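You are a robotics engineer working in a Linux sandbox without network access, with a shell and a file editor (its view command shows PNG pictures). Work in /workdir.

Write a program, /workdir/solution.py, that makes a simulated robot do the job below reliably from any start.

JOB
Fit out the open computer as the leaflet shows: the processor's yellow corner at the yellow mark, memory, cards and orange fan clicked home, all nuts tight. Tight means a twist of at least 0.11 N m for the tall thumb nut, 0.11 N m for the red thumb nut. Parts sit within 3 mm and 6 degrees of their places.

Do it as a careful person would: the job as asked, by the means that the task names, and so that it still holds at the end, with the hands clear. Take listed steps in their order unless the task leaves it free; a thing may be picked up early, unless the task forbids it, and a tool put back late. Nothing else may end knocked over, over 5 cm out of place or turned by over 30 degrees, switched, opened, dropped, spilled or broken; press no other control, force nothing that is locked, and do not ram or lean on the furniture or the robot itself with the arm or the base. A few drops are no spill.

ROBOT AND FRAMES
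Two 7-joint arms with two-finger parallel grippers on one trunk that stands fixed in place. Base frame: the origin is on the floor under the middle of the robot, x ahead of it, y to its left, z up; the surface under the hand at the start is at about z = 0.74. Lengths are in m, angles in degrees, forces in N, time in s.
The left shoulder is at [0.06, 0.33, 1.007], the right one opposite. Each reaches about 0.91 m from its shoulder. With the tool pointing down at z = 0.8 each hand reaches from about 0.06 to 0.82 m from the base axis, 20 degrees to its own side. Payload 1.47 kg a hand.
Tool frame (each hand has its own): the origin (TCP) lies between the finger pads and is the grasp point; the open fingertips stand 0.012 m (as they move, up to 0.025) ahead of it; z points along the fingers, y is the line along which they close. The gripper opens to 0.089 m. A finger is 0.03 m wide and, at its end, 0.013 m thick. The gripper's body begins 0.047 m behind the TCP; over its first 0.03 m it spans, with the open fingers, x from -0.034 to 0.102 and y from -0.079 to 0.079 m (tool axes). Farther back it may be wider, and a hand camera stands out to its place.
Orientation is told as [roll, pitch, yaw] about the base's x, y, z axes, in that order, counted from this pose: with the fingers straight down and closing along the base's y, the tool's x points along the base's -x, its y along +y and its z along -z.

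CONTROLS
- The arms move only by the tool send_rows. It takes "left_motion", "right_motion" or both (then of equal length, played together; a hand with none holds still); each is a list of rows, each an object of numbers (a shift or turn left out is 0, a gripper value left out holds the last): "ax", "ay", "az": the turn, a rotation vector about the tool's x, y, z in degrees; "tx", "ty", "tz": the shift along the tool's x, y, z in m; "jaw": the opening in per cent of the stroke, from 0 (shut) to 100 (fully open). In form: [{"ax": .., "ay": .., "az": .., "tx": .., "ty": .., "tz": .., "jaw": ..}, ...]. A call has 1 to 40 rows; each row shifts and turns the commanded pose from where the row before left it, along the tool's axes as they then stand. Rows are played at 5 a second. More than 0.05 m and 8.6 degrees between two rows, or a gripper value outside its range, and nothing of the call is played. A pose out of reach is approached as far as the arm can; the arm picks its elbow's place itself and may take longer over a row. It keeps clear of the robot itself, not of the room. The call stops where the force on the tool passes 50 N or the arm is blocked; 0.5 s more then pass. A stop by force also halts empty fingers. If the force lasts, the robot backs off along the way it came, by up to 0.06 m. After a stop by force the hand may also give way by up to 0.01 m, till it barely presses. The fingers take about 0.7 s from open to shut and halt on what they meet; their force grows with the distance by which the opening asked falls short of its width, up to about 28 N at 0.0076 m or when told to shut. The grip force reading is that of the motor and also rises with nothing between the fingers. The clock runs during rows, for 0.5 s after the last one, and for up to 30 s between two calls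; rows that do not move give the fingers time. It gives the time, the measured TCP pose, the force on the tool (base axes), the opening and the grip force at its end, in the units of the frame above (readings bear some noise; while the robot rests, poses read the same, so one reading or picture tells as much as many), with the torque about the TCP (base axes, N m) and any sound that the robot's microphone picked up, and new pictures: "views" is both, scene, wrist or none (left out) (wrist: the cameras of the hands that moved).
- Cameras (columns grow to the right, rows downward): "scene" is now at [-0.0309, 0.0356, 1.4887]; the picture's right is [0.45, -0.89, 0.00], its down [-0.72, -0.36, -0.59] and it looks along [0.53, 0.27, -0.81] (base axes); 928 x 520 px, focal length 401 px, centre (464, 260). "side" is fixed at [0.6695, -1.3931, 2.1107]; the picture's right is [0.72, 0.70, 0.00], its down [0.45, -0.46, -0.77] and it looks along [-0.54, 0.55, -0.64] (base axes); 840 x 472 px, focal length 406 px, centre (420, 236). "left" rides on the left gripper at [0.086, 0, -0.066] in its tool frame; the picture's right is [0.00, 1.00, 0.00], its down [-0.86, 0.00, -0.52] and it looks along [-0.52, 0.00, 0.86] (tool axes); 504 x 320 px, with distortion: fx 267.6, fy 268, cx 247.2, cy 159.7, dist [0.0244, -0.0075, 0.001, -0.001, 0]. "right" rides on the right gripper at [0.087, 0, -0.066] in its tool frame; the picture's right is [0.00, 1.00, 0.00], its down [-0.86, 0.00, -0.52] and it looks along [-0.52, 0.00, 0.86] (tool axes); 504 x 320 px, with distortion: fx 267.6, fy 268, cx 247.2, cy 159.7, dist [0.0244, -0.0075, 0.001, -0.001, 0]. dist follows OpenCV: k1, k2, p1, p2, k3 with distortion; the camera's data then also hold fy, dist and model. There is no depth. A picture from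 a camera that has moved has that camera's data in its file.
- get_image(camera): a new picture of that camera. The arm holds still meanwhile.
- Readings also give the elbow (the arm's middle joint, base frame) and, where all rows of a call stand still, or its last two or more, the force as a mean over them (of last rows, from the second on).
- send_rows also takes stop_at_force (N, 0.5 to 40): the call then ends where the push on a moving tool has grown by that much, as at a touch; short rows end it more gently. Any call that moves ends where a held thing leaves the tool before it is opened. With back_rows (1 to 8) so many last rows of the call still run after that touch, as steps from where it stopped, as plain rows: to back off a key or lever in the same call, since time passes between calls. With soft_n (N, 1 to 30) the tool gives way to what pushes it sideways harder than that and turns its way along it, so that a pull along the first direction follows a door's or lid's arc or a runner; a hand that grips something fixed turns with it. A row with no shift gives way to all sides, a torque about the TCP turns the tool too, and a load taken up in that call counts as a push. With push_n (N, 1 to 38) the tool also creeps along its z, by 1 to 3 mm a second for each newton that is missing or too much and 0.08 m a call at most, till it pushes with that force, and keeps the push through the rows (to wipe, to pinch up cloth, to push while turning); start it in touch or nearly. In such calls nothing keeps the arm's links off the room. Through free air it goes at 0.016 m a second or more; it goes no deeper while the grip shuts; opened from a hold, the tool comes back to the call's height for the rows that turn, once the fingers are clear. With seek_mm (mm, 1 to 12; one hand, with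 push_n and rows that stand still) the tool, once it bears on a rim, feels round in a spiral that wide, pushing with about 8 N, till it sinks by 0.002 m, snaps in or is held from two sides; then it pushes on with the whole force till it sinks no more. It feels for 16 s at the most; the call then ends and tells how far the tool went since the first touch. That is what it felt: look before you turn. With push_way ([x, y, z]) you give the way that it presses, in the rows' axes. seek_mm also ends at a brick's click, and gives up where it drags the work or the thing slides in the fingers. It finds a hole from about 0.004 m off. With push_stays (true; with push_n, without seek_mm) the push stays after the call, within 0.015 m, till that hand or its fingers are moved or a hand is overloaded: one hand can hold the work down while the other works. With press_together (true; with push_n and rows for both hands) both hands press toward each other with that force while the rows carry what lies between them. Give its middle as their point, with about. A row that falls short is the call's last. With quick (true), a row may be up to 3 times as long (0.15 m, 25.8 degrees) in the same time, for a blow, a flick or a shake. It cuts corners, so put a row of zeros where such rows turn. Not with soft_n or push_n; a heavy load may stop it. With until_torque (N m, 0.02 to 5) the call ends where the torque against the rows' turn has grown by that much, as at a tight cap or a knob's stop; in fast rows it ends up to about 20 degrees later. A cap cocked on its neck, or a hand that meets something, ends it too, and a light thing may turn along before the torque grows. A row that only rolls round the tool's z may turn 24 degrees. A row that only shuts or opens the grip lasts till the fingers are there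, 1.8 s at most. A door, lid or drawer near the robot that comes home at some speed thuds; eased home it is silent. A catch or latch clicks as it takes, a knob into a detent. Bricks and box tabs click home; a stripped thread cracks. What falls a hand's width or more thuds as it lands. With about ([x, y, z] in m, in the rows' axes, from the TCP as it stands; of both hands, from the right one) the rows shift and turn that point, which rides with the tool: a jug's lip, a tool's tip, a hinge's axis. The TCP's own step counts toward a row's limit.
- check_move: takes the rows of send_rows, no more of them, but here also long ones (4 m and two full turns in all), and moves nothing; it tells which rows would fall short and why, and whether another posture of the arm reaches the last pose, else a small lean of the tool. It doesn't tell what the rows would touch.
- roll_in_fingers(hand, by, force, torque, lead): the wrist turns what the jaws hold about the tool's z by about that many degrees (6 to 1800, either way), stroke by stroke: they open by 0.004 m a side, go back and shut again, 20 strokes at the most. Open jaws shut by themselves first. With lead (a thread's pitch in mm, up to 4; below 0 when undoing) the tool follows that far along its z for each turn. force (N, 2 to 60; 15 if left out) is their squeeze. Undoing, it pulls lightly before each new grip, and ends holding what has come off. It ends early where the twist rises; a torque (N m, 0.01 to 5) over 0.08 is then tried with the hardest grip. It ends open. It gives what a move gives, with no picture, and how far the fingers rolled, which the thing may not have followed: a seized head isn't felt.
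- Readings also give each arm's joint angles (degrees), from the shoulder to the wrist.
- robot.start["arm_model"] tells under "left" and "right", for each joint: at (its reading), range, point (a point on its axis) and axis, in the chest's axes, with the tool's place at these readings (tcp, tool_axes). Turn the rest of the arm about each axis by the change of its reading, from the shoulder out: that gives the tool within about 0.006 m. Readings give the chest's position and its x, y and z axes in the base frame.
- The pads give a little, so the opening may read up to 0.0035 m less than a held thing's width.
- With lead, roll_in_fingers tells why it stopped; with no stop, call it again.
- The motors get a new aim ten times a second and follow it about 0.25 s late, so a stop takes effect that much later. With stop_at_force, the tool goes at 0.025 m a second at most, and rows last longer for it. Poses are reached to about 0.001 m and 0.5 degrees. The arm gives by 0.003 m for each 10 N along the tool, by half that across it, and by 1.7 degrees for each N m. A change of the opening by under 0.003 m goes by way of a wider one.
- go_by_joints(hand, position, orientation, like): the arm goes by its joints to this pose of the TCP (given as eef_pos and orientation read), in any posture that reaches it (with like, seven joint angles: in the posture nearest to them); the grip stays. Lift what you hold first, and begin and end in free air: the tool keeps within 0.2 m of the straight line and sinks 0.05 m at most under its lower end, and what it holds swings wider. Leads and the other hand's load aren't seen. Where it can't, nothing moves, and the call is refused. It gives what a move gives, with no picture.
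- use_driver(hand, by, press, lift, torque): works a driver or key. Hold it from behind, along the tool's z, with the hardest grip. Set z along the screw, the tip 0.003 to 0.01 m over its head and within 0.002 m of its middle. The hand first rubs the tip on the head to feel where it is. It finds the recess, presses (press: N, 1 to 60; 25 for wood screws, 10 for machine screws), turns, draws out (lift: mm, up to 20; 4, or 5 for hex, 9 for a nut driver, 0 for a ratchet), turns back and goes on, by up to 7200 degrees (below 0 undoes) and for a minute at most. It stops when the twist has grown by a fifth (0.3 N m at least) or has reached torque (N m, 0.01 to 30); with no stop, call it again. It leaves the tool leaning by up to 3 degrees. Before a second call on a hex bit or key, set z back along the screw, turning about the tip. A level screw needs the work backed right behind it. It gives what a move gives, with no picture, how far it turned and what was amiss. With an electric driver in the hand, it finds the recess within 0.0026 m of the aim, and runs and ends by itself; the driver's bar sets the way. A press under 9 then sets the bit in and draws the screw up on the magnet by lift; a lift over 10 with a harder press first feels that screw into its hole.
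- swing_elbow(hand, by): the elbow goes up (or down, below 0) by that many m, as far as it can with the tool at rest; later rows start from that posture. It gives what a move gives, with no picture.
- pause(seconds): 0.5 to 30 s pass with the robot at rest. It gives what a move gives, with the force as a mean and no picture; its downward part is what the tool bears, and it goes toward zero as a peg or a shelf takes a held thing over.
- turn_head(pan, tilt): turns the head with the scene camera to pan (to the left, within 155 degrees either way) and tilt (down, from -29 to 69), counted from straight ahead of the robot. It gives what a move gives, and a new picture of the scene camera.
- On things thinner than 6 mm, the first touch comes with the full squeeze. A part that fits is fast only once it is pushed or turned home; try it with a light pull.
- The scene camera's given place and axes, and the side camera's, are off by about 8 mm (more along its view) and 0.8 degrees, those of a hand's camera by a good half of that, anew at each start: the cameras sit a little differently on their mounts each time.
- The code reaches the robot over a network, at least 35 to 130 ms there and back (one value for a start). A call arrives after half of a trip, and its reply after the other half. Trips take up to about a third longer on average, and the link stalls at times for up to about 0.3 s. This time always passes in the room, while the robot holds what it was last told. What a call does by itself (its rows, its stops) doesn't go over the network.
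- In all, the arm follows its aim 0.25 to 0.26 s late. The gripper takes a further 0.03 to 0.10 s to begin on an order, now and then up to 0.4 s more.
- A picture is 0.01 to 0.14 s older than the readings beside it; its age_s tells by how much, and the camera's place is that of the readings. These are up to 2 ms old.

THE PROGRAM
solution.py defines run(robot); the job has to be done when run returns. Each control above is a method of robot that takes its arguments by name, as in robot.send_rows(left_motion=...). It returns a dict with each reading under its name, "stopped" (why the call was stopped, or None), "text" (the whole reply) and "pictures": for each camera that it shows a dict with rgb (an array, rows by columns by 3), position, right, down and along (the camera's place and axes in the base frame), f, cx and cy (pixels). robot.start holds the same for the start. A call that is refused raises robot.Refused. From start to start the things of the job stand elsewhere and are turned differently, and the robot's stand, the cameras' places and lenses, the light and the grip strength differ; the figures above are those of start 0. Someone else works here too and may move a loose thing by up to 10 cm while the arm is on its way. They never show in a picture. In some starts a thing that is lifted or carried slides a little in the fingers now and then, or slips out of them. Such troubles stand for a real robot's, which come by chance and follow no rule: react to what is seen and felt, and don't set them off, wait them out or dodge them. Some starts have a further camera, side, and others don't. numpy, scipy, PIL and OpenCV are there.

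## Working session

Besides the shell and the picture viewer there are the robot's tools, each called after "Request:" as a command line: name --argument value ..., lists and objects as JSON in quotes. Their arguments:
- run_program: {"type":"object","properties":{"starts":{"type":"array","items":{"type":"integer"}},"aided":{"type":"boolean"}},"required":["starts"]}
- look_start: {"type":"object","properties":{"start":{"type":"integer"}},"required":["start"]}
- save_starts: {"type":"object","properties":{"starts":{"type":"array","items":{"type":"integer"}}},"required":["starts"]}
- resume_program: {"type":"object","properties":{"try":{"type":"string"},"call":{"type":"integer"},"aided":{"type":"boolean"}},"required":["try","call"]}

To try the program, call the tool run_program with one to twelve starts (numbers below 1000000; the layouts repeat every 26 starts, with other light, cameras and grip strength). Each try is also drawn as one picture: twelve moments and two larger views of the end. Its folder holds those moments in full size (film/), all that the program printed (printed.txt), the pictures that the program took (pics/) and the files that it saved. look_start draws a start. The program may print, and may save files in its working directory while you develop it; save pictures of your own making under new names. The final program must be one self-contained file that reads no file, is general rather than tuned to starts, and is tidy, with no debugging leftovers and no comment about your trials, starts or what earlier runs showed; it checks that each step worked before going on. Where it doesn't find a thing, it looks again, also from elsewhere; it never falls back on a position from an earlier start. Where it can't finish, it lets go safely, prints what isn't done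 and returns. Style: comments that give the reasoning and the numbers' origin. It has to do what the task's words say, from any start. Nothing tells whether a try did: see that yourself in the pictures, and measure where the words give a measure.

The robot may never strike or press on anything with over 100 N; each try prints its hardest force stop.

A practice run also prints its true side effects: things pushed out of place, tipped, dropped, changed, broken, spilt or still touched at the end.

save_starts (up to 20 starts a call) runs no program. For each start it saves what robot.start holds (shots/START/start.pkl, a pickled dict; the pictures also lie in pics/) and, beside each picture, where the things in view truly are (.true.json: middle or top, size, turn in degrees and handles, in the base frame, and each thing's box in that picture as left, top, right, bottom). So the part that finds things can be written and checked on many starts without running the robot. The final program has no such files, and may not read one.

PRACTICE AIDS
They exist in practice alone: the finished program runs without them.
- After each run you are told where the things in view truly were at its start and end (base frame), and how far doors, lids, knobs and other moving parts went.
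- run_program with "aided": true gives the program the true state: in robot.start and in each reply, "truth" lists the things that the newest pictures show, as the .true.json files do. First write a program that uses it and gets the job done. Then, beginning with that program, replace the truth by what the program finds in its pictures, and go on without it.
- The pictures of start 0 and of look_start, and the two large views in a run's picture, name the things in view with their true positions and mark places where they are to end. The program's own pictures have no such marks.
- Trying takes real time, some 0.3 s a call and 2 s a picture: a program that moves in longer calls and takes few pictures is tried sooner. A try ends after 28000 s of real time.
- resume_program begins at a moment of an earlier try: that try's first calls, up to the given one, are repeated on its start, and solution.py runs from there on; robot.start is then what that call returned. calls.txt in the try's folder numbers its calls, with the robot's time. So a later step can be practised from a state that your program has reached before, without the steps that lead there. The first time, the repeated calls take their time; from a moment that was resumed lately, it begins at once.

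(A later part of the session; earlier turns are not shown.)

```bash
cd /workdir && cat src/60_bench.py src/62_eyes.py
```

```text
# ------------------------------------------------------------------ the bench
HIGH = TABLE + 120  # hands travel above this; the tallest things, the red nuts, end 107 mm up
APART = 140  # go_by_joints refuses to bring the two hands much closer than this
FAR = 3000
CLUTTER = box(ANY, FAR, FAR, (0, HIGH - 12))
PARKED = {'left': tool_pose((350, 550, 1120), (0, 0, 90)), 'right': tool_pose((300, -350, 1150), (0, 0, 90))}
# Three poses from which the left camera takes in all of the table ahead of its shoulder.
OVERVIEW = [tool_pose((455, 275, 1100), (0, 0, 40)), tool_pose((485, 355, 1100), (0, 0, -40)),
            tool_pose((480, 300, 1110), (0, 20, 180))]
VIEW_TURNS = (spin(Z, range(0, 360, 30))[:, None]
              @ pose(turn=[-15 * Y, 0 * Y, 15 * Y, 30 * Y, 10 * Y + 20 * X, 10 * Y - 20 * X]) @ DOWN).reshape(-1, 4, 4)
# Joint steps that lift the tool and that draw it in, both without tilting it.
LIFT, TUCK = np.array([[0, -1, 0, 0, 0, 1, 0], [0, -1, 0, 1, 0, 0, 0]])


class Bench:
    """Both hands and all that is known of the table, with the ways to move among it."""

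    def __init__(self, robot):
        readings = dict(robot.start)
        self.robot = robot
        self.hands = self.left, self.right = [Hand(robot, name, readings) for name in PARKED]
        self.case, self.leaflet, self.rack = Thing(CASE), Thing(LEAFLET), Thing(RACK)
        self.things = [self.case, self.leaflet, self.rack] + [Thing(model) for model in (  # the large ones are sought first
            PEG_BOARD, *sorted((model for model, _ in STEPS), key=lambda m: -m.area * len(m.skin)))]
        self.room = Solids.join([box(ANY, FAR, FAR, (0, TABLE)),
                                 *(rod(ANY, 75, *hand.arm.shoulder[:2], (0, 900)) for hand in self.hands)])
        self.x = self.y = None  # the table's extent

    @property
    def known(self):
        return [t for t in self.things if t.T is not None]

    def other(self, hand):
        return self.hands[hand is self.left]

    def place(self, thing):
        return thing.place({hand: hand.tool for hand in self.hands})

    def carry_seated(self):
        for thing in self.things:
            if thing.seat is not None:
                thing.T = self.case.T @ thing.seat

    def obstacles(self, *but):
        solids = [t.model.solids.at(t.T) for t in self.known if t not in but and not t.hand]
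        if self.x is not None and self.leaflet.T is None:  # it leans somewhere at the back of the table
            solids.append(box(ANY, (self.x[0] + 430, FAR), FAR, TABLE + 310))
        return Solids.join([self.room] + solids)

    def set_table(self, table):
        """Keep out of what stands round the table: walls, a cabinet and the next table's things."""
        self.things.insert(0, table)
        self.x, self.y = (x0, x1), (y0, y1) = np.array([table.model.corners.min(0), table.model.corners.max(0)]).T[:2]
        self.room = Solids.join([
            self.room, box(ANY, (x1, FAR), FAR, FAR), box(ANY, FAR, (y1 + 20, FAR), FAR),
            box(ANY, (-FAR, x0 - 150), (y1 - 330, FAR), TABLE + 160), box(ANY, FAR, (-FAR, y0 - 85), TABLE + 12),
            box(ANY, (x0 + 295, FAR), (-FAR, y0 - 45), TABLE + 65), box(ANY, (x0 + 315, FAR), (-FAR, y0 - 70), TABLE + 235)])

    def passable(self, hand, start, end, fixed):
        """Whether the arm gets from one posture to the other, clear of everything.

        go_by_joints would take another way if this one strayed by 200 mm or sank by 50 mm.
        """
        share = np.linspace(0, 1, int(np.abs(end - start).max() / 4) + 3)[:, None]
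        links = hand.arm.links(start + share * (end - start))
        tools = links[:, 6] @ hand.arm.first
        path = tools[:, :3, 3]
        if (norm(path - path[0] - share * (path[-1] - path[0])).max() > 150 or path[:, 2].min() < path[[0, -1], 2].min() - 35
                or np.any((end < hand.arm.limits[0]) | (end > hand.arm.limits[1]))):
            return False
        gaps = np.min([clearance(hand.body(), tools, fixed), *(clearance(hand.arm.limbs[k], links[:, k], fixed) for k in (3, 5))], 0)
        return gaps.min() > min(8, gaps[0] - 1, gaps[-1] - 1) and gaps[-1] > 0

    def travel(self, hand, goal, *then, alone=True):
        """Take the hand through free air to the goal, in a posture from which rows reach the poses `then`.

        If it works `alone`, the other hand is parked first.
        """
        other = self.other(hand)
        if alone:
            self.park(other)
        fixed = Solids.join([CLUTTER, self.obstacles(), other.body().at(other.tool), other.arm.solids(other.joints)])
        ends, strain = (a[0] for a in hand.arm.course(*(T[None] for T in (goal, *then))))
        strain = strain + np.abs(ends - hand.joints).max(1) / 200
        detours = [lift * LIFT + tuck * TUCK for tuck in (0, 20, 40) for lift in (0, 6, 14)]
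        routes = [(0, ())] + list(itertools.product(detours, ((0.5,), (0, 0.5, 1))))
        for end in ends[np.argsort(strain)[:np.isfinite(strain).sum()]]:
            for detour, shares in routes:
                stops = [hand.joints + share * (end - hand.joints) + detour for share in shares]
                if all(self.passable(hand, a, b, fixed) for a, b in zip([hand.joints] + stops, stops + [end])):
                    try:
                        for stop in stops:
                            hand.go(hand.arm.tool(stop), stop)
                        return hand.go(goal, end)
                    except Refusal:
                        if len(stops) > 1:  # refused even from close by: it is the posture, not the way
                            break
        raise Mishap('there is no free way for the arm')

    def park(self, hand):
        if norm(hand.tool[:3, 3] - PARKED[hand.name][:3, 3]) > 20:
            self.travel(hand, PARKED[hand.name], alone=False)

    def gate(self, hand, tool, way):
        """The pose along `way` from the tool pose at which the hand and its load are high enough to travel."""
        low = apply(tool, hand.body().corners().reshape(-1, 3))[:, 2].min()
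        return hand.arm.within_reach(shifted(tool, way * max(HIGH + 4 - low, 0) / max(way[2], 0.4)))

    def rise(self, hand):
        """Up to travelling height: a load goes straight up, empty fingers back along their own axis."""
        beside = not hand.load and norm((hand.aim - self.other(hand).aim)[:3, 3]) < APART - 20
        gate = self.gate(hand, hand.aim @ pose(-APART * beside * Z), Z if hand.load else -hand.aim[:3, 2])
        if norm((gate - hand.aim)[:3, 3]) > 6 and hand.slide(gate, touch=16):
            raise Mishap('the hand caught on something as it rose')
# --------------------------------------------------------------------- looking
# How far a thing may be from where it is thought to be, in mm and degrees.  Neighbouring edge
# points err alike, so a spread that is to hold its own against them is a quarter of the true one.
STILL = np.array([4, 4, 0.2, 0.3, 0.3, 4])  # measured before, and not touched since
GRIPPED = np.array([0.2, 0.05, 0.2, 0.1, 0.5, 0.1])  # in the tool's axes, as the fingers shut on it
SLID = np.array([1.5, 0.1, 3, 0.3, 5, 0.3])  # the pads fix all but two slides and a swing
SLIDES = np.array([(x, 0, z, 0, swing, 0) for x, z, swing in (
    (0, 0, 0), (0, 6, 0), (0, 12, 0), (6, 0, 0), (-6, 0, 0), (0, 2, 10), (0, 2, -10))], float)
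SEATED = np.array([0.5, 0.5, 0.05, 0.1, 0.1, 1])
ON_STUD = np.array([0.1, 0.1, 2, 0.1, 0.1, 0.1])
DRIFT = np.array([1.5, 1.5, 0.01, 0.002, 0.002, 0.5])  # the case stands loose and creeps as parts go in


def upright(thing):
    """Of the poses in which a part looks alike, the one with z most nearly up; a lying nut gets a level y."""
    if thing.model not in KINDS:
        return thing.T
    kind = KINDS[thing.model]
    T = max(thing.T @ kind.twins, key=lambda T: T[2, 2])
    return T @ spin(Z, np.degrees(np.arctan2(T[2, 1], T[2, 0]))) if kind.round and abs(T[2, 2]) < 0.99 else T


class Eyes:
    """Takes pictures with the hand cameras and keeps the bench's things up to date by them."""

    def __init__(self, bench):
        self.bench = bench

    def look(self, hand):
        picture = hand.picture()
        tools = {h: h.tool for h in self.bench.hands}
        # The picture and the readings each tell the tool's pose with a noise of their own.
        tools[hand] = nudged(hand.tool, difference(camera_pose(picture) @ inverse(MOUNT), hand.tool) / 2)
        robot = Solids.join([part for h, T in tools.items() for part in (
            fingers(h.width).at(T), PALM.at(T), h.arm.solids(h.joints))] + [CAMERA.at(tools[self.bench.other(hand)])])
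        robot.half = robot.half + 1
        view = View(picture, hand, tools, robot, hand.mount)
        view.gain = hand.gain
        return view

    def look_at(self, hand, spots, distance):
        """One view of each spot, from directions that differ and that nothing blocks."""
        turns, scales = np.tile(VIEW_TURNS, (3, 1, 1)), np.repeat([1, 1.25, 1.6], len(VIEW_TURNS))
        sight = (turns @ hand.mount)[:, :3, :3] @ unit(Z - 0.15 * Y)  # the fingers hide the picture's foot
        fixed, views = self.bench.obstacles(), []
        for spot in spots:
            tools = shifted(turns, spot - (distance * scales)[:, None] * sight - turns[:, :3, :3] @ hand.mount[:3, 3])
            joints, strain = hand.arm.postures(tools)
            cost = (strain + np.abs(joints - hand.joints).max(2) / 150).min(1) + 3 * scales
            cost[clearance(hand.body(), tools, Solids.join([CLUTTER, fixed])) < 15] = np.inf
            cost += 2 * (clearance(box(ANY, 1, 1, 1), pose(spot - 30 * sight), fixed, -200 * sight) < 0)
            for view in views:
                toward = view.camera[:3, 3] - spot
                apart = norm(unit(toward) + sight) + norm(view.camera[:3, 0] - (tools @ hand.mount)[:, :3, 0]) / 4
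                cost += 3 * np.exp(-(apart / 0.6) ** 2) * (norm(toward) < 1.5 * distance)
            for k in np.argsort(cost)[:min(np.isfinite(cost).sum(), 4)]:
                try:
                    self.bench.travel(hand, tools[k])
                except Mishap:
                    continue
                views.append(self.look(hand))
                break
        return views

    def cover(self, hand):
        """Views of all the table, row by row; each shows about 560 x 360 mm of it."""
        xs, ys = (np.linspace(a + 80, b - 80, n) for (a, b), n in ((self.bench.x, 3), (self.bench.y, 6)))
        return self.look_at(hand, [np.array([x, y, TABLE]) for k, y in enumerate(ys) for x in xs[::(-1) ** k]], 290)

    def identify(self, views, wanted, near=None):
        """Search the views for those of the things that are lost, all over the table or `near` a spot.

        The clearest finds are taken first, and the pixels that they explain count no more.
        """
        bench = self.bench
        x, y = (bench.x + (-30, 30), bench.y + (-30, 30)) if near is None else near[:2, None] + (-170, 170)
        canvases = [Canvas(view, bench.known) for view in views]
        for least, floating in ((0.55, 8), (0.42, 8), (0.3, 25)):
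            for thing in [t for t in wanted if t.T is None and t.seat is None]:
                model, seeds = thing.model, [] if thing.last is None else [*thing.last @ spin(Z, (0, 180))]
                if model in RACK_SLOTS and bench.rack.T is not None:
                    seeds += [slot for T in bench.rack.T @ spin(Z, (0, 180)) for slot in T @ RACK_SLOTS[model]]
                found, like, met = search(model, canvases, bench.known, x, y, seeds)
                plausible = like > 0.3 * (met < 0.55) and -10 < gap_of(found, bench.known) < floating
                if plausible and met > least if model.loose else met > 0.15 or like > 0.8:
                    thing.T = upright(found)
                    thing.sure = not model.loose or met > 0.6 and thing.T[2, 2] > 0.9995 and model.radius > 30
                    for canvas in canvases:
                        canvas.paint(thing, keep=True)

    def survey(self):
        """Find the table, the case and everything else, and calibrate the cameras on them."""
        bench, hand = self.bench, self.bench.left
        views = []
        for goal in OVERVIEW:
            bench.travel(hand, goal)
            views.append(self.look(hand))
        hand.gain[:] = balance(views)
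        bench.set_table(find_table(views))
        self.identify(views, [bench.leaflet])
        views += self.cover(hand)
        self.identify(views[:3] + views[3::4], [bench.case])
        if bench.case.T is None:
            raise Mishap('the case is nowhere to be seen')
        close = self.look_at(hand, apply(bench.case.T, np.array([(-90, 40, 0), (-90, -60, 0), (60, -60, 0), (60, 60, 0)])), 260)
        fit([bench.case], views[:3] + close, bench.known, [LEVEL], (16, 12, 8, 5), calibrate=True)
        fit([bench.case], views + close, bench.known, [LEVEL], (6, 4, 3, 2), shaky=True, calibrate=True)
        bench.leaflet.lose()
        self.identify(views, bench.things)
        self.settle_rack(views)
        things = bench.known[1:]
        fit(things, views + close, bench.known, [freedom(t) for t in things], (3, 2), shaky=True, calibrate=True)
        # The right camera is calibrated on what the left one has measured.
        corner = min(apply(bench.case.T, CASE.corners * (0.7, 0.7, 0)), key=lambda p: norm(p - bench.right.arm.shoulder))
        views = self.look_at(bench.right, corner + np.array([0 * X, 120 * X, 60 * X - 50 * Y, 150 * (X - Y), -150 * Y]), 280)
        bench.right.gain[:] = balance(views)
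        things = [t for t in things if t is not bench.leaflet]
        fit(things, views, bench.known, [STILL / 20] * len(things), (12, 8, 5, 3, 2), shaky=True, calibrate=True)

    def settle_rack(self, views):
        """The rack shows best once the parts in it are explained; their slots tell which way it is turned."""
        bench, rack = self.bench, self.bench.rack
        if rack.T is not None:
            rack.lose()
        self.identify(views, [rack])
        if rack.T is not None:
            rack.T = max(rack.T @ spin(Z, (0, 180)), key=lambda T: sum(
                norm((T @ RACK_SLOTS[t.model] - t.T)[:, :3, 3]).min() < 20 for t in bench.known if t.model in RACK_SLOTS))
            refit(rack, views, bench.known)

    def review(self, views):
        """Mark as lost the things whose colours are plainly missing where they should show."""
        bench = self.bench
        canvases = [Canvas(view, bench.known) for view in views]
        for thing in bench.known:
            if (thing.model.loose or thing.model in (RACK, PEG_BOARD)) and not thing.hand and thing.seat is None:
                _, like, pixels = np.sum([c.paint(thing) for c in canvases], 0)
                if like < -0.5 * pixels - 100:
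                    thing.lose()

    def measure(self, thing, views):
        """Fit a thing anew to close views; if it does not show in them where it was, it is lost."""
        bench = self.bench
        thing.lose()
        found, like, met = polish(thing.model, thing.last[None], [Canvas(v, bench.known) for v in views], bench.known)
        if thing.model.loose:
            met = settle(found, views, bench.known)
        if met > 0.5 and like > 0 or met > 0.35 and like > 0.5:
            thing.T, thing.sure, thing.views = upright(found), True, views

    def look_round(self, spots, distance):
        """Views of the spots by the left hand, unless only the right is free or it is much nearer."""
        hand = min(self.bench.hands, key=lambda h: norm(spots[0] - h.arm.shoulder) + 80 * (h.name == 'right') + FAR * bool(h.load))
        return self.look_at(hand, spots, distance)

    def inspect(self, thing):
        """Measure a thing closely from three sides; if it is not there, search round about, then everywhere."""
        bench, views = self.bench, []
        if thing.T is not None:
            views = self.look_round([thing.T[:3, 3]] * 3, 220 + thing.model.radius / 2 * (not thing.model.loose))
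            self.measure(thing, views)
        if thing.T is None and thing.last is not None:
            spot = np.append(thing.last[:2, 3], TABLE + 20)
            views += self.look_round(spot + 40 * np.array([X, Y, -X, -Y]), 300)
            self.review(views)
            self.identify(views, bench.things, spot)
        if thing.T is None:
            views = self.cover(bench.left)
            self.review(views)
            self.identify(views, bench.things)
        if thing.T is None:
            raise Mishap(f'the {thing.model.name} is nowhere to be seen')

    def locate(self, thing, views):
        """Measure anew a thing that should be where it was; the newest view must show it there."""
        bench, first = self.bench, thing.T
        if thing.hand:
            return self.locate_held(thing, views)
        spread = DRIFT if thing is bench.case else STILL
        share, count = fit([thing], views[-1:], bench.known, [spread], (8, 5, 3, 2))
        if share * count < 0.25 * count - (20 if thing is bench.case else 2):  # a load may hide nearly all of the case
            thing.T, thing.sure = first, False
            raise Mishap(f'the {thing.model.name} is not where it was')
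        thing.T = first
        if thing.views and thing.model.loose:
            settle(thing, thing.views + views, bench.known)
        else:
            fit([thing], views, bench.known, [spread], (8, 5, 3, 2), shaky=True)
        bench.carry_seated()

    def locate_held(self, thing, views):
        """A held thing sits as it was gripped, unless it plainly fits better where it may have slid to."""
        first, known, reaches = thing.T, self.bench.known, (12, 8, 5, 3, 2)
        share = fit([thing], views, known, [GRIPPED], reaches, shaky=True)[0]
        if share < 0.6 or stray(thing, first) > 2.5:
            options = [(first, GRIPPED, 1.2)] + [(T, SLID, 1) for T in nudged(first, SLIDES)]
            if best_fit(thing, views, known, options, reaches, shaky=True) < 0.25:
                thing.T = first

    def locate_seated(self, thing, views, home):
        """A part that was let go in its place is there, unless it plainly fits better otherwise."""
        bench = self.bench
        fit([bench.case], views, bench.known, [DRIFT], (8, 5, 3, 2), shaky=True)
        bench.carry_seated()
        T = min(bench.case.T @ home @ KINDS[thing.model].turns, key=lambda T: stray(thing, T))
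        return best_fit(thing, views, bench.known, [(T, SEATED, 1.15), (T, LOOSE / 4, 1), (thing.T, LOOSE / 4, 1)])

    def inspect_seated(self, thing, home):
        """Measure from three sides a part that should be in its place or nearly so."""
        views = self.look_round([thing.T[:3, 3]] * 3, 220)
        if self.locate_seated(thing, views, home) > 0.4:
            thing.sure = True
        else:
            self.measure(thing, views)

    def locate_nut(self, nut, views, home):
        """Measure how far down its stud a nut is."""
        bench = self.bench
        self.locate(bench.case, views)
        best_fit(nut, views, bench.known, [(bench.case.T @ shifted(home, up * Z), ON_STUD, 1) for up in (0, 3, 6)])
        nut.seat = inverse(bench.case.T) @ nut.T
```

```bash
cd /workdir && cat src/70_plan.py
```

```text
# ------------------------------------------------------------------- planning
# Costs are in points; one point is about as bad as 30 degrees of lean or a gap of only 2 mm.
PUT_DOWN, OTHER_HAND, FAILED = 6, 1, 3
FLOOR = box(ANY, FAR, FAR, (0, TABLE))


def gaps(tools, width, fixed):
    """The room for a gripper that comes and goes open along its axis, and shut straight up.

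    Moves are guarded, so the last 3 mm along the fingers need not be free.
    """
    tools = tools @ pose(-3 * Z)
    return np.minimum(clearance(gripper(width + 6), tools, fixed, -150 * tools[:, :3, 2], 8),
                      clearance(gripper(width), tools, fixed, 150 * Z, 8))


def ease(parts, grips, fixed, hands=(), lean=58):
    """The cost of taking or leaving a part at these poses by these grips: for each hand, or for any."""
    tools = parts @ grips['T']
    shape, widths = tools.shape[:-2], np.broadcast_to(grips['width'], tools.shape[:-2]).ravel()
    lever = norm((tools @ pose(15 * Z) - parts)[..., :2, 3]).ravel()
    tools = tools.reshape(-1, 4, 4)
    tilt = angle(tools[:, :3, 2], -Z)
    cost = np.where(tilt < lean + 7, (tilt / 30) ** 2 + lever / 25, np.inf)
    reach = [np.maximum(hand.arm.excess(tools)[0], hand.arm.excess(shifted(tools, 35 * Z))[0]) < 0 for hand in hands]
    for width in np.unique(widths):
        some = np.flatnonzero(np.isfinite(cost) & (widths == width) & (np.any(reach, 0) if hands else True))
        gap = gaps(tools[some], width, fixed)
        cost[some] += np.where(gap < -0.5, np.inf, np.interp(gap, (0, 2, 6), (4, 1, 0)))
    costs = np.where(reach, cost, np.inf) if hands else cost[None]
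    for hand, cost in zip(hands, costs):
        some = np.flatnonzero(np.isfinite(cost))
        if len(some):
            T = tools[some]
            ends = [hand.arm.within_reach(end) for end in (shifted(T, 120 * Z), T @ pose(-150 * Z))]
            cost[some] += hand.arm.course(T, *ends)[1].min(1)
    return costs.reshape(len(costs), *shape)


def apart(grip, grips):
    """The cost of a second hand taking the part by each of the grips while the first has it by `grip`."""
    gap = np.full(len(grips), -1.0)
    for width in np.unique(grips['width']):
        some = np.flatnonzero((grips['width'] == width) & (angle(grips['T'][:, :3, 2], grip['T'][:3, 2]) > 55))
        gap[some] = clearance(gripper(width + 9), grips['T'][some], gripper(grip['width'] + 7).at(grip['T']), enough=8)
    return np.where(gap < 1, np.inf, np.interp(gap, (1, 3, 8), (4, 1.5, 0)))


def grip_of(hand):
    """The grip by which the hand has its load: the planned one, unless the load has plainly slid."""
    grip, slid = hand.grip[None].copy(), hand.load.T @ hand.grip['T']
    if norm(slid[:3, 3]) > 4 or norm(turn_of(slid)) > 7:
        grip['T'] = inverse(hand.load.T)
    return grip


class Plan:
    """What it costs to get a part to its home from each grip of each hand, by value iteration.

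    From a grip, the part can be put in, put down on the table to be gripped anew, or handed over.
    """

    def __init__(self, bench, model, home):
        self.bench, self.model, self.kind, self.home = bench, model, KINDS[model], home
        self.grips = self.kind.grips
        self.hand_over = 6 + 400 / model.radius  # the smaller the part, the less room there is for two grippers
        self.inserts, self.rests = self.insert_costs(self.grips).min(1), self.rest_costs(self.grips)
        self.iterate()

    def insert_costs(self, grips):
        """By hand, by the turn in which the part goes in, and by grip."""
        bench = self.bench
        fixed = bench.obstacles(*(t for t in bench.known if t.model.loose and t.seat is None and t.model is self.model))
        homes = shifted(bench.case.T @ self.home @ self.kind.turns, self.kind.fall * Z)
        return ease(homes[:, None], grips, fixed, bench.hands, self.kind.lean)

    def rest_costs(self, grips):
        """By the side on which the part lies on a bare table, and by grip."""
        return ease(shifted(self.kind.rests, Z)[:, None], grips, FLOOR)[0]

    def iterate(self):
        fresh = self.grips['cost'] + np.array([[0], [OTHER_HAND]])
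        self.onward = fresh + self.inserts  # for each hand that has just taken each grip
        for _ in range(3):
            self.regrip = PUT_DOWN + (self.rests + self.onward.min(0)).min(1, keepdims=True)
            value = np.minimum(self.inserts, (self.rests + self.regrip).min(0))
            if self.kind.pairs is not None:
                value = np.minimum(value, self.hand_over + (self.kind.pairs + self.onward[::-1, None]).min(2))
            self.onward = fresh + value

    def allow_handover(self):
        """The table of all pairs of grips takes seconds, so it is only made when it is needed."""
        if self.kind.pairs is None:
            self.kind.pairs = np.array([apart(grip, self.grips) for grip in self.grips], np.float32)
            self.iterate()

    def doubts(self, thing):
        """Extra cost for each hand's grips that are like ones which have failed on this thing."""
        cost = np.zeros(self.onward.shape)
        for hand, grip in thing.failed:
            unlike = norm((self.grips['T'] - grip['T'])[:, :3].reshape(-1, 12) * np.tile([1, 1, 1, 0.03], 3))
            cost[self.bench.hands.index(hand)] += FAILED * np.exp(-(unlike / 0.4) ** 2)
        return cost

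    def pick(self, thing, *without, aside=False):
        """The cheapest cost, hand and grip to take the thing: to go home, or only to be put `aside`."""
        bench = self.bench
        onward = self.doubts(thing) + (self.grips['cost'] + self.rests.min(0) if aside else self.onward)
        some = np.flatnonzero(np.isfinite(onward.min(0)))
        cost = np.full(onward.shape, np.inf)
        cost[:, some] = onward[:, some] + ease(thing.T, self.grips[some], bench.obstacles(thing, *without), bench.hands)
        h, g = np.unravel_index(cost.argmin(), cost.shape)
        return cost[h, g], bench.hands[h], self.grips[g]

    def spot(self, hand, aside=False):
        """The cost and pose of the best place on the table to put the hand's load down."""
        bench, grip, thing = self.bench, grip_of(hand), hand.load
        costs = self.rest_costs(grip)[:, 0] + (0 if aside else self.regrip[:, 0])
        best = np.inf, None
        fixed = bench.obstacles()
        grid = floor_grid(bench.x + (50, -50), bench.y + (50, -50), 25).reshape(-1, 3) * (1, 1, 0)
        for r in np.argsort(costs)[:3]:
            if costs[r] >= best[0] - 2:
                break
            parts = (pose(grid)[:, None] @ spin(Z, range(0, 360, 30)) @ self.kind.rests[r]).reshape(-1, 4, 4)
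            parts = parts[hand.arm.excess(parts @ grip['T'])[0] < -5]
            corners = apply(parts, self.model.corners)[..., :2]
            edge = np.minimum(corners - (bench.x[0], bench.y[0]), (bench.x[1], bench.y[1]) - corners).min((1, 2))
            room = clearance(self.model.solids, parts, fixed[fixed.corners()[..., 2].max(1) > TABLE + 1], 100 * Z, 50)
            cost = (PUT_DOWN + np.interp(room, (7, 15, 50), (99, 1.5, 0)) + np.interp(edge, (10, 20, 70), (99, 1.5, 0))
                    + norm((parts - hand.tool)[:, :2, 3]) / 600)
            # What it costs to go on from there is bounded by reach alone, and the most promising are worked out.
            onward = (self.doubts(thing) + self.onward) * (not aside)
            some = np.argsort(self.rests[r] + onward.min(0))[:40]
            tools = parts[:, None] @ self.grips['T'][some]
            bound = cost + np.min([np.where(h.arm.excess(tools)[0] < -5, (self.rests[r] + o)[some], 50).min(1)
                                   for h, o in zip(bench.hands, onward)], 0) + self.rest_costs(grip)[r, 0]
            for few in np.array_split(np.argsort(bound)[:1500], 25):
                if not len(few) or bound[few[0]] > min(best[0] - 1, 90):
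                    break
                total = cost[few] + ease(shifted(parts[few], Z), grip, fixed, [hand])[0]
                few, total = few[total < best[0]], total[total < best[0]]
                total += (ease(parts[few, None], self.grips[some], fixed, bench.hands) + onward[:, None, some]).min((0, 2))
                if len(few) and total.min() < min(best[0], 90):
                    best = total.min(), parts[few[total.argmin()]]
        return best

    def meeting(self, giver):
        """The cost of handing the load over, the pose of the part for it, and the taker's grip.

        The tools point at each other across the robot's y axis, over the table and not high above it.
        """
        bench, held, taker = self.bench, grip_of(giver)[0], self.bench.other(giver)
        costs = self.hand_over + apart(held, self.grips) + (self.onward + self.doubts(giver.load))[bench.hands.index(taker)]
        fixed = Solids.join([CLUTTER, bench.obstacles()])
        spots = pose([(max(bench.x[0] + 130, 440), y, HIGH + z) for y in (20, 120) for z in (70, 130)])
        turns = (spots[:, None, None] @ spin(Z, (0, 30, -30))[:, None] @ spin(Y, range(0, 360, 30))).reshape(-1, 4, 4)
        best = np.inf, None, None
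        for g in np.argsort(costs)[:12]:
            if costs[g] >= best[0] - 1.5:
                break
            grip = self.grips[g]
            across = unit(grip['T'][:3, 2] - held['T'][:3, 2]) * (1 if giver is bench.left else -1)
            parts = turns @ inverse(frame(unit(np.cross(across, (0.36, 0.48, 0.8))), across))
            cost, arms = costs[g] + (parts[:, 2, 3] - HIGH) / 200, []
            for hand, G in ((giver, held), (taker, grip)):
                tools = parts @ G['T']
                joints, strain = hand.arm.course(tools, tools @ pose(-APART * Z))
                cost += strain.min(1) + (1 + tools[:, 2, 2]) + 99 * (hand.arm.excess(tools)[0] > 0)
                cost += 99 * (clearance(gripper(G['width']), tools, fixed, -APART * tools[:, :3, 2]) < 12)
                arms.append([(hand.arm, q) for q in joints[range(len(parts)), strain.argmin(1)]])
            for k in np.argsort(cost)[:10]:
                one, two = (arm.solids(q) for arm, q in (a[k] for a in arms))
                if cost[k] < min(best[0], 90) and clearance(one, np.eye(4), two)[0] > 20:
                    best = cost[k], parts[k], grip
        return best
```

```bash
cd /workdir && cat src/80_work.py
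```

```text
# -------------------------------------------------------------------- working
NEAR = 45  # the last look at a part is taken this far back from the grip
TOUCH = 4  # N; the least push that the noise of the force reading does not fake
TIGHT = 0.16  # N m; the task asks for 0.11
PITCH = 0.8  # mm a turn, for both kinds of nut
MISHAPS = 12  # in one step, before the work is given up


class Worker:
    """Takes the parts home, one step of the leaflet after the other."""

    def __init__(self, robot):
        self.bench = Bench(robot)
        self.eyes = Eyes(self.bench)
        self.in_the_way = None  # a part that is only being moved aside
        self.tries = 0  # how often the part in the hand has been tried in its place with this grip

    def opening(self, tool, width, thing):
        """As wide as the things round about allow, for the gripper at this pose."""
        fixed = self.bench.obstacles(thing)
        room = {spare: gaps(tool[None], width + 2 * spare - 6, fixed)[0] for spare in (8, 6, 4.5, 3)}
        return width + 2 * max(room, key=lambda spare: min(room[spare], 3, room[3] - 0.2))

    def close_in(self, hand, thing, grip):
        """Bring the open fingers round the thing, with two looks on the way; returns whether they touched."""
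        bench, views = self.bench, []
        goal = planned = bench.place(thing) @ grip['T']
        hand.jaw(grip['width'] + 9 if thing.hand else self.opening(goal, grip['width'], thing))
        gate = goal @ pose(-APART * Z) if thing.hand else bench.gate(hand, goal @ pose(-(NEAR + 20) * Z), -goal[:3, 2])
        bench.travel(hand, gate, goal, alone=not thing.hand)
        thing.sure = False
        for _ in range(2):
            views.append(self.eyes.look(hand))
            self.eyes.locate(thing, views)
            if KINDS[thing.model].round and not thing.hand:  # how a nut is spun does not show
                thing.T = thing.T @ spin(Z, turn_of(inverse(thing.T) @ planned @ inverse(grip['T']))[2])
            goal = bench.place(thing) @ grip['T']
            if norm((goal - planned)[:3, 3]) > 8 or norm(turn_of(inverse(goal) @ planned)) > 9:
                raise Mishap(f'the {thing.model.name} stands otherwise than it did')
            near = goal @ pose(-NEAR * Z)
            if norm((near - hand.aim)[:3, 3]) > 1.2 and hand.slide(near, TOUCH):
                raise Mishap(f'the hand met something on its way to the {thing.model.name}')
        # Under a thin part that lies flat, and where the table is near, the fingertips feel their way down.
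        shut, now = (fingers(width).at(goal).corners()[..., 2].min() for width in (grip['width'], hand.width))
        feel = not thing.hand and (shut < TABLE + 4 or grip['thin'] and np.abs(thing.T[2, :3]).max() > 0.998)
        deeper = min(shut - TABLE, 4) + now - shut + 3.5 if feel else 1.5 * (grip['thin'] and not thing.hand)
        touched = hand.slide(goal @ pose(deeper * Z), TOUCH, step=2.5)
        if touched and (inverse(goal) @ hand.tool)[2, 3] < -4.5:
            raise Mishap(f'the fingers met something before they were round the {thing.model.name}')
        return touched

    def take(self, hand, thing, grip):
        """Grip a thing that lies somewhere or that the other hand holds, and see how it sits in the fingers."""
        bench, giver = self.bench, thing.hand
        thing.failed.append((hand, grip))
        touched = self.close_in(hand, thing, grip)
        opening = hand.width
        if touched and grip['thin']:  # the tips stay down on what bears the part while they shut
            hand.send([{}, {}, {'jaw': 0}, {}, {}, {}, {}], **hand.pushing(3, hand.aim[:3, 2]))
        else:
            hand.jaw(0)
        # The pads give by up to 3.5 mm, and on the processor they end on its lid, which is 5 mm narrower.
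        if not -3.5 - 3.5 * (thing.model is PROCESSOR) < hand.width - grip['width'] < 3:
            hand.jaw(opening)
            raise Mishap(f'the fingers did not shut on the {thing.model.name} as they should')
        T = inverse(grip['T'])
        T = shifted(T, (inverse(hand.tool) @ bench.place(thing) - T)[:3, 3] * (1, 0, 1))
        if giver:
            giver.load = None
        hand.hold(thing, grip, T)
        thing.failed.pop()
        self.tries = 0
        if giver:
            giver.jaw(giver.width + 7)
        bench.rise(giver or hand)
        self.eyes.locate(thing, [self.eyes.look(hand)])

    def release(self, hand):
        """Let go and back off; returns the thing."""
        thing = hand.let_go()
        hand.jaw(self.opening(hand.tool, hand.width, thing))
        if hand.slide(hand.aim @ pose(-NEAR * Z), 8, step=5):
            raise Mishap(f'the fingers caught on something as they left the {thing.model.name}')
        return thing

    def put_down(self, hand, part):
        bench, thing = self.bench, hand.load
        goal = part @ inverse(thing.T)
        bench.travel(hand, bench.gate(hand, goal, Z), goal)
        view = self.eyes.look(hand)
        self.eyes.locate(thing, [view])
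        goal = part @ inverse(thing.T)
        if hand.slide(shifted(goal, 14 * Z), TOUCH) or hand.slide(shifted(goal, -5 * Z), TOUCH, 1.5) and hand.tool[2, 3] > goal[2, 3] + 7:
            self.eyes.review([view])
            self.eyes.identify([view], bench.things, part[:3, 3])
            raise Mishap(f'the {thing.model.name} met something on its way down')
        self.release(hand)
        thing.T = at_rest(thing)
        bench.rise(hand)

    def insert(self, hand, home):
        """Put the load into its place, given in the case's frame."""
        bench, thing = self.bench, hand.load
        kind, views = KINDS[thing.model], []
        self.tries += 1
        if kind.round:  # a nut is turned back first, so that the wrist has room to start it
            joints, strain = hand.arm.postures((bench.case.T @ home @ inverse(thing.T))[None])
            home = home @ spin(Z, hand.arm.roll_sign * joints[0, strain.argmin(), 6] + 120)

        def goal(height):
            return shifted(bench.case.T @ home @ inverse(thing.T), height * Z)

        def seated():
            return hand.heard('snap') if kind.clicks else (hand.tool - goal(0))[2, 3] < kind.fall + 4

        bench.travel(hand, bench.gate(hand, goal(kind.depth + 25), Z), goal(0))
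        for height in (12, 6):
            views.append(self.eyes.look(hand))
            self.eyes.locate(thing, views[-1:])
            self.eyes.locate(bench.case, views)
            above = goal((hand.aim - goal(0))[2, 3])
            if (norm((above - hand.aim)[:3, 3]) > 2 and hand.slide(above, TOUCH)) or hand.slide(goal(kind.depth + height), TOUCH):
                raise Mishap(f'the {thing.model.name} met something above its place')
        hand.slide(goal(-1.5), TOUCH, step=1 + kind.depth / 25)
        if kind.round:
            self.start_nut(hand, goal(kind.depth))
        else:
            if not (kind.clicks and seated()):
                hand.send([{}] * 8, soft_n=2, **hand.pushing(kind.push))
            if not seated():
                hand.send([{}] * 3, seek_mm=4, **hand.pushing(kind.push))
                if not seated():
                    raise Mishap(f'the {thing.model.name} did not go in')
                hand.send([{}] * 6, soft_n=1, **hand.pushing(3))  # the fingers give way till they no longer press sideways
        thing.fast = kind.round or kind.clicks
        self.release(hand)
        views = [self.eyes.look(hand)]
        bench.rise(hand)
        share = self.eyes.locate_seated(thing, views + [self.eyes.look(hand)], home @ pose((kind.depth - 1) * kind.round * Z))
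        thing.sure = share > 0.3 and self.is_home(thing, home)

    def start_nut(self, hand, on_stud):
        """Give the nut its first turns without letting go; a light pull then shows whether it has caught."""
        nut = hand.load
        if self.tries > 1:
            hand.send([{}] * 3, seek_mm=3, **hand.pushing(6))
        if abs((hand.tool - on_stud)[2, 3]) > 4:
            raise Mishap(f'the {nut.model.name} is not on its stud')
        path = hand.aim @ nut.T @ spin(Z, np.linspace(0, -240, 31)[1:]) @ inverse(nut.T)
        hand.follow(path, **hand.pushing(3))
        height = hand.tool[2, 3]
        hand.send([{}] * 6, **hand.pushing(3, Z))
        if hand.tool[2, 3] > height + 3.5:
            raise Mishap(f'the {nut.model.name} did not catch its thread')

    def reach_nut(self, nut):
        """Put the open fingers round a nut on its stud, with the wrist in the middle of its range."""
        grips = KINDS[nut.model].grips
        grips = grips[grips['T'][:, 2, 2] < -0.999]
        nut.T = levelled(nut)
        hand = min(self.bench.hands, key=lambda h: h.arm.excess(nut.T @ grips['T'][0])[0] > -20)
        grip = grips[np.abs(hand.arm.postures(nut.T @ grips['T'])[0][:, 0, 6]).argmin()]
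        self.close_in(hand, nut, grip)
        return hand, grip

    def screw(self, nut, home, turns):
        """Run a started nut down by so many turns, or until it is tight; returns whether it is tight and home."""
        bench = self.bench
        hand, grip = self.reach_nut(nut)
        for _ in range(int(turns / 2.5)):
            hand.call('roll_in_fingers', hand=hand.name, by=900, force=20, torque=TIGHT, lead=PITCH)
            if hand.heard('hold nothing'):
                raise Mishap(f'the {nut.model.name} is not between the fingers')
            if tight := hand.heard('rose to the torque'):
                break
            # The tool drifts by a mm or two in each call: back onto the nut's axis, as it is now rolled.
            nut.T = shifted(nut.T, -min(2.5 * PITCH, self.miss(nut, home)[0][2]) * Z)
            nut.seat = inverse(bench.case.T) @ nut.T
            hand.go(frame(-Z, unit(hand.tool[:3, 1] * (1, 1, 0)), (nut.T @ grip['T'])[:3, 3]), hand.joints)
        bench.rise(hand)
        self.eyes.locate_nut(nut, [self.eyes.look(hand)], home)
        return tight and self.miss(nut, home)[0][2] < 3

    def unscrew(self, nut):
        """Take off a nut that is cocked or turns idly; the hand is left holding it."""
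        hand, grip = self.reach_nut(nut)
        nut.seat, nut.fast = None, False
        for _ in range(3):
            hand.call('roll_in_fingers', hand=hand.name, by=-1200, force=20, torque=2 * TIGHT, lead=-PITCH)
            if abs(hand.width - grip['width']) < 2.5:
                hand.hold(nut, grip, inverse(grip['T']))
                break
        self.bench.rise(hand)

    def miss(self, thing, home):
        """How far a part is from its place, in mm (case axes) and in degrees."""
        kind = KINDS[thing.model]
        errors = inverse(self.bench.case.T @ home @ kind.turns) @ thing.T
        turn = angle(errors[0, :3, 2], Z) if kind.round else norm(turn_of(errors)).min()
        return (inverse(self.bench.case.T) @ thing.T - home)[:3, 3], turn

    def is_home(self, thing, home):
        """The task allows 3 mm and 6 degrees; a click or a caught thread is surer than a picture.

        The processor must lie flat, or the heat sink will not.
        """
        kind, (shift, turn) = KINDS[thing.model], self.miss(thing, home)
        shift[2] = max(shift[2] - kind.depth * kind.round, 0)
        if kind.clicks or kind.round:
            return thing.fast and norm(shift) < 4.5 and turn < 8
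        return norm(shift) < 2.7 and turn < 5.5 and (thing.model is not PROCESSOR or turn < 3 and shift[2] < 1.3)

    def press(self, thing, home):
        """With shut fingertips, press a part that is nearly home until it clicks, or rub it round till it drops in."""
        bench, kind = self.bench, KINDS[thing.model]
        top = apply(thing.T, thing.model.skin[thing.model.normal[:, 2] > 0.9])
        top = np.append(top[:, :2].mean(0), top[:, 2].max())
        tools = shifted(spin(Z, range(0, 360, 30)) @ DOWN, top + fingertip(0) * Z)
        grips = np.array([(T, 0, 0, False) for T in inverse(thing.T) @ tools], GRIP)
        costs = ease(thing.T, grips, bench.obstacles(thing), bench.hands) + [[0], [OTHER_HAND]]
        h, g = np.unravel_index(costs.argmin(), costs.shape)
        hand, goal, thing.sure = bench.hands[h], tools[g], False
        hand.jaw(0)
        bench.travel(hand, bench.gate(hand, goal, Z), goal)
        if not hand.slide(shifted(goal, 8 * Z), TOUCH):
            hand.slide(shifted(goal, -8 * Z), TOUCH, 1.5)
        toward = -bench.case.T[:3, :2] @ self.miss(thing, home)[0][:2]
        circles = 2 * spin(Z, np.arange(24) * 30)[:, :3, 0] + np.outer(np.minimum(np.arange(24) / 6, 1), toward)
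        hand.follow(shifted(np.tile(hand.aim, (24, 1, 1)), circles * (not kind.clicks)), **hand.pushing(kind.push))
        # A part that takes the whole push at the height of its seat without a click has clicked before.
        thing.fast = kind.clicks and (hand.heard('snap') or self.miss(thing, home)[0][2] < 1)
        bench.rise(hand)

    def carry_on(self, hand, plan):
        """Do the cheapest thing with the part in the hand."""
        bench, thing = self.bench, hand.load
        if thing.model is not plan.model or thing is self.in_the_way:
            cost, part = Plan(bench, thing.model, dict(STEPS)[thing.model]).spot(hand, aside=True)
            self.in_the_way = None
        else:
            inserts = plan.insert_costs(grip_of(hand))[bench.hands.index(hand), :, 0] + FAILED * self.tries
            cost, part = plan.spot(hand) if inserts.min() > plan.regrip.min() else (np.inf, None)
            if min(inserts.min(), cost) > plan.hand_over + 4:
                plan.allow_handover()
                price, meeting, grip = plan.meeting(hand)
                if price < min(inserts.min(), cost):
                    plan.hand_over += 8  # so that it is not passed to and fro
                    goal = meeting @ inverse(thing.T)
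                    bench.travel(hand, goal, goal @ pose(-APART * Z))
                    return self.take(bench.other(hand), thing, grip)
                cost, part = plan.spot(hand)
            if inserts.min() < cost:
                return self.insert(hand, plan.home @ plan.kind.turns[inserts.argmin()])
        if part is None:
            cost, part = plan.spot(hand, aside=True)
        if part is None:
            raise Mishap(f'there is no place to put the {thing.model.name}')
        self.put_down(hand, part)

    def fetch(self, plan):
        """Take the part of the planned kind that is easiest to get, or else what lies in its way."""
        bench = self.bench
        things = [t for t in bench.things if t.model is plan.model and t.seat is None]
        found = [t for t in things if t.T is not None]
        if not found:
            return self.eyes.inspect(things[0])
        picks = [(*plan.pick(t), t) for t in found]
        if min(pick[0] for pick in picks) > plan.hand_over + 4:
            plan.allow_handover()
            picks = [(*plan.pick(t), t) for t in found]
        cost, hand, grip, thing = min(picks, key=lambda pick: pick[0] + 20 * len(self.lying_on(pick[3])))
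        if not thing.sure:
            return self.eyes.inspect(thing)
        others = self.lying_on(thing)
        if not others and cost > plan.hand_over + 20:
            loose = [t for t in bench.known if t.model.loose and t.seat is None and t is not thing]
            others = [t for t in loose if norm((t.T - thing.T)[:3, 3]) < 220 and plan.pick(thing, t)[0] < cost - 12]
        for other in others:
            if not other.sure:
                return self.eyes.inspect(other)
            price, helper, hold = Plan(bench, other.model, dict(STEPS)[other.model]).pick(other, aside=True)
            if np.isfinite(price):
                self.in_the_way = other
                return self.take(helper, other, hold)
        if not np.isfinite(cost):
            thing.sure = False
            raise Mishap(f'there is no way to grip the {thing.model.name}')
        self.take(hand, thing, grip)

    def lying_on(self, thing):
        """The loose things that it would carry along if it were lifted."""
        return [t for t in self.bench.known if t.model.loose and t.seat is None and t is not thing and clearance(
            thing.model.solids, shifted(thing.T, 5 * Z), t.model.solids.at(t.T), 100 * Z)[0] < -2.5]

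    def recover(self):
        """Get both hands up; a load that will not come along is left where it is."""
        for hand in sorted(self.bench.hands, key=lambda h: h.load is not None):
            try:
                self.bench.rise(hand)
            except Mishap:
                if hand.load:
                    hand.let_go()
                    hand.jaw(hand.width + 6)
                hand.slide(self.bench.gate(hand, hand.aim, Z), 25)

    def near_home(self, model, home):
        """The part of this model that is in that place, or nearly so."""
        for thing in self.bench.known:
            if thing.model is model and not thing.hand:
                shift, turn = self.miss(thing, home)
                if norm(shift) < 10 and turn < 15:
                    return thing

    def fit_part(self, model, home):
        """Look, plan, act and check until a part of this model is in that place; returns the part."""
        bench, plan, mishaps, pressed, self.in_the_way = self.bench, None, 0, 0, None
        for _ in range(5 * MISHAPS):
            holder = next((hand for hand in bench.hands if hand.load), None)
            try:
                if not bench.case.sure:
                    self.eyes.inspect(bench.case)
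                    bench.carry_seated()
                    continue
                plan, there = plan or Plan(bench, model, home), self.near_home(model, home)
                if holder:
                    self.carry_on(holder, plan)
                elif there and there.seat is not None:
                    return there
                elif there and not there.sure:
                    self.eyes.inspect_seated(there, home)
                elif there and self.is_home(there, home):
                    there.seat = inverse(bench.case.T) @ there.T
                    return there
                elif there and pressed < 2 and not plan.kind.round:
                    pressed += 1
                    self.press(there, home)
                elif there and plan.kind.round:
                    self.unscrew(there)
                else:
                    pressed = 0
                    self.fetch(plan)
            except Mishap as mishap:
                print(f'{model.name}: {mishap}')
                self.recover()
                if (mishaps := mishaps + 1) == MISHAPS:
                    break
                plan = None
        raise Mishap(f'the {model.name} could not be put in')

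    def fasten(self, model, home, turns=12.5):
        """Start a nut and run it down: by a few turns, or until it is tight."""
        for _ in range(5):
            nut = self.fit_part(model, home)
            try:
                if self.screw(nut, home, turns) or turns < 10:
                    return
                nut.seat, nut.fast = None, False
                raise Mishap('it is not tight in its place')
            except Mishap as mishap:
                print(f'{model.name}: {mishap}')
                nut.seat, nut.sure = None, False
                self.recover()
        raise Mishap(f'a {model.name} could not be tightened')

    def do(self, step):
        """One nut alone would tilt what it holds, so the first of a pair stops short of tight.

        Tightening either may ease the other, so both are tried again once the second is down.
        """
        model, home = STEPS[step]
        if not KINDS[model].round:
            self.fit_part(model, home)
        elif STEPS[step - 1][0] is not model:
            self.fasten(model, home, 5)
        else:
            for place in (home, STEPS[step - 1][1], home):
                self.fasten(model, place)

    def stand_clear(self):
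        """Put down whatever is still in a hand, and take the hands away."""
        for hand in sorted(self.bench.hands, key=lambda h: h.load is None):
            for _ in range(3):
                try:
                    if hand.load:
                        plan = Plan(self.bench, hand.load.model, dict(STEPS)[hand.load.model])
                        self.in_the_way = hand.load
                        self.carry_on(hand, plan)
                    self.bench.park(hand)
                    break
                except Mishap:
                    self.recover()


def run(robot):
    worker, done = Worker(robot), 0
    try:
        worker.eyes.survey()
        for done in range(len(STEPS)):
            worker.do(done)
        print('All parts are in their places and all nuts are tight.')
    except Mishap as mishap:
        print(f'Stopped because {mishap}. Not done:', ', '.join(model.name for model, _ in STEPS[done:]))
    worker.stand_clear()
```

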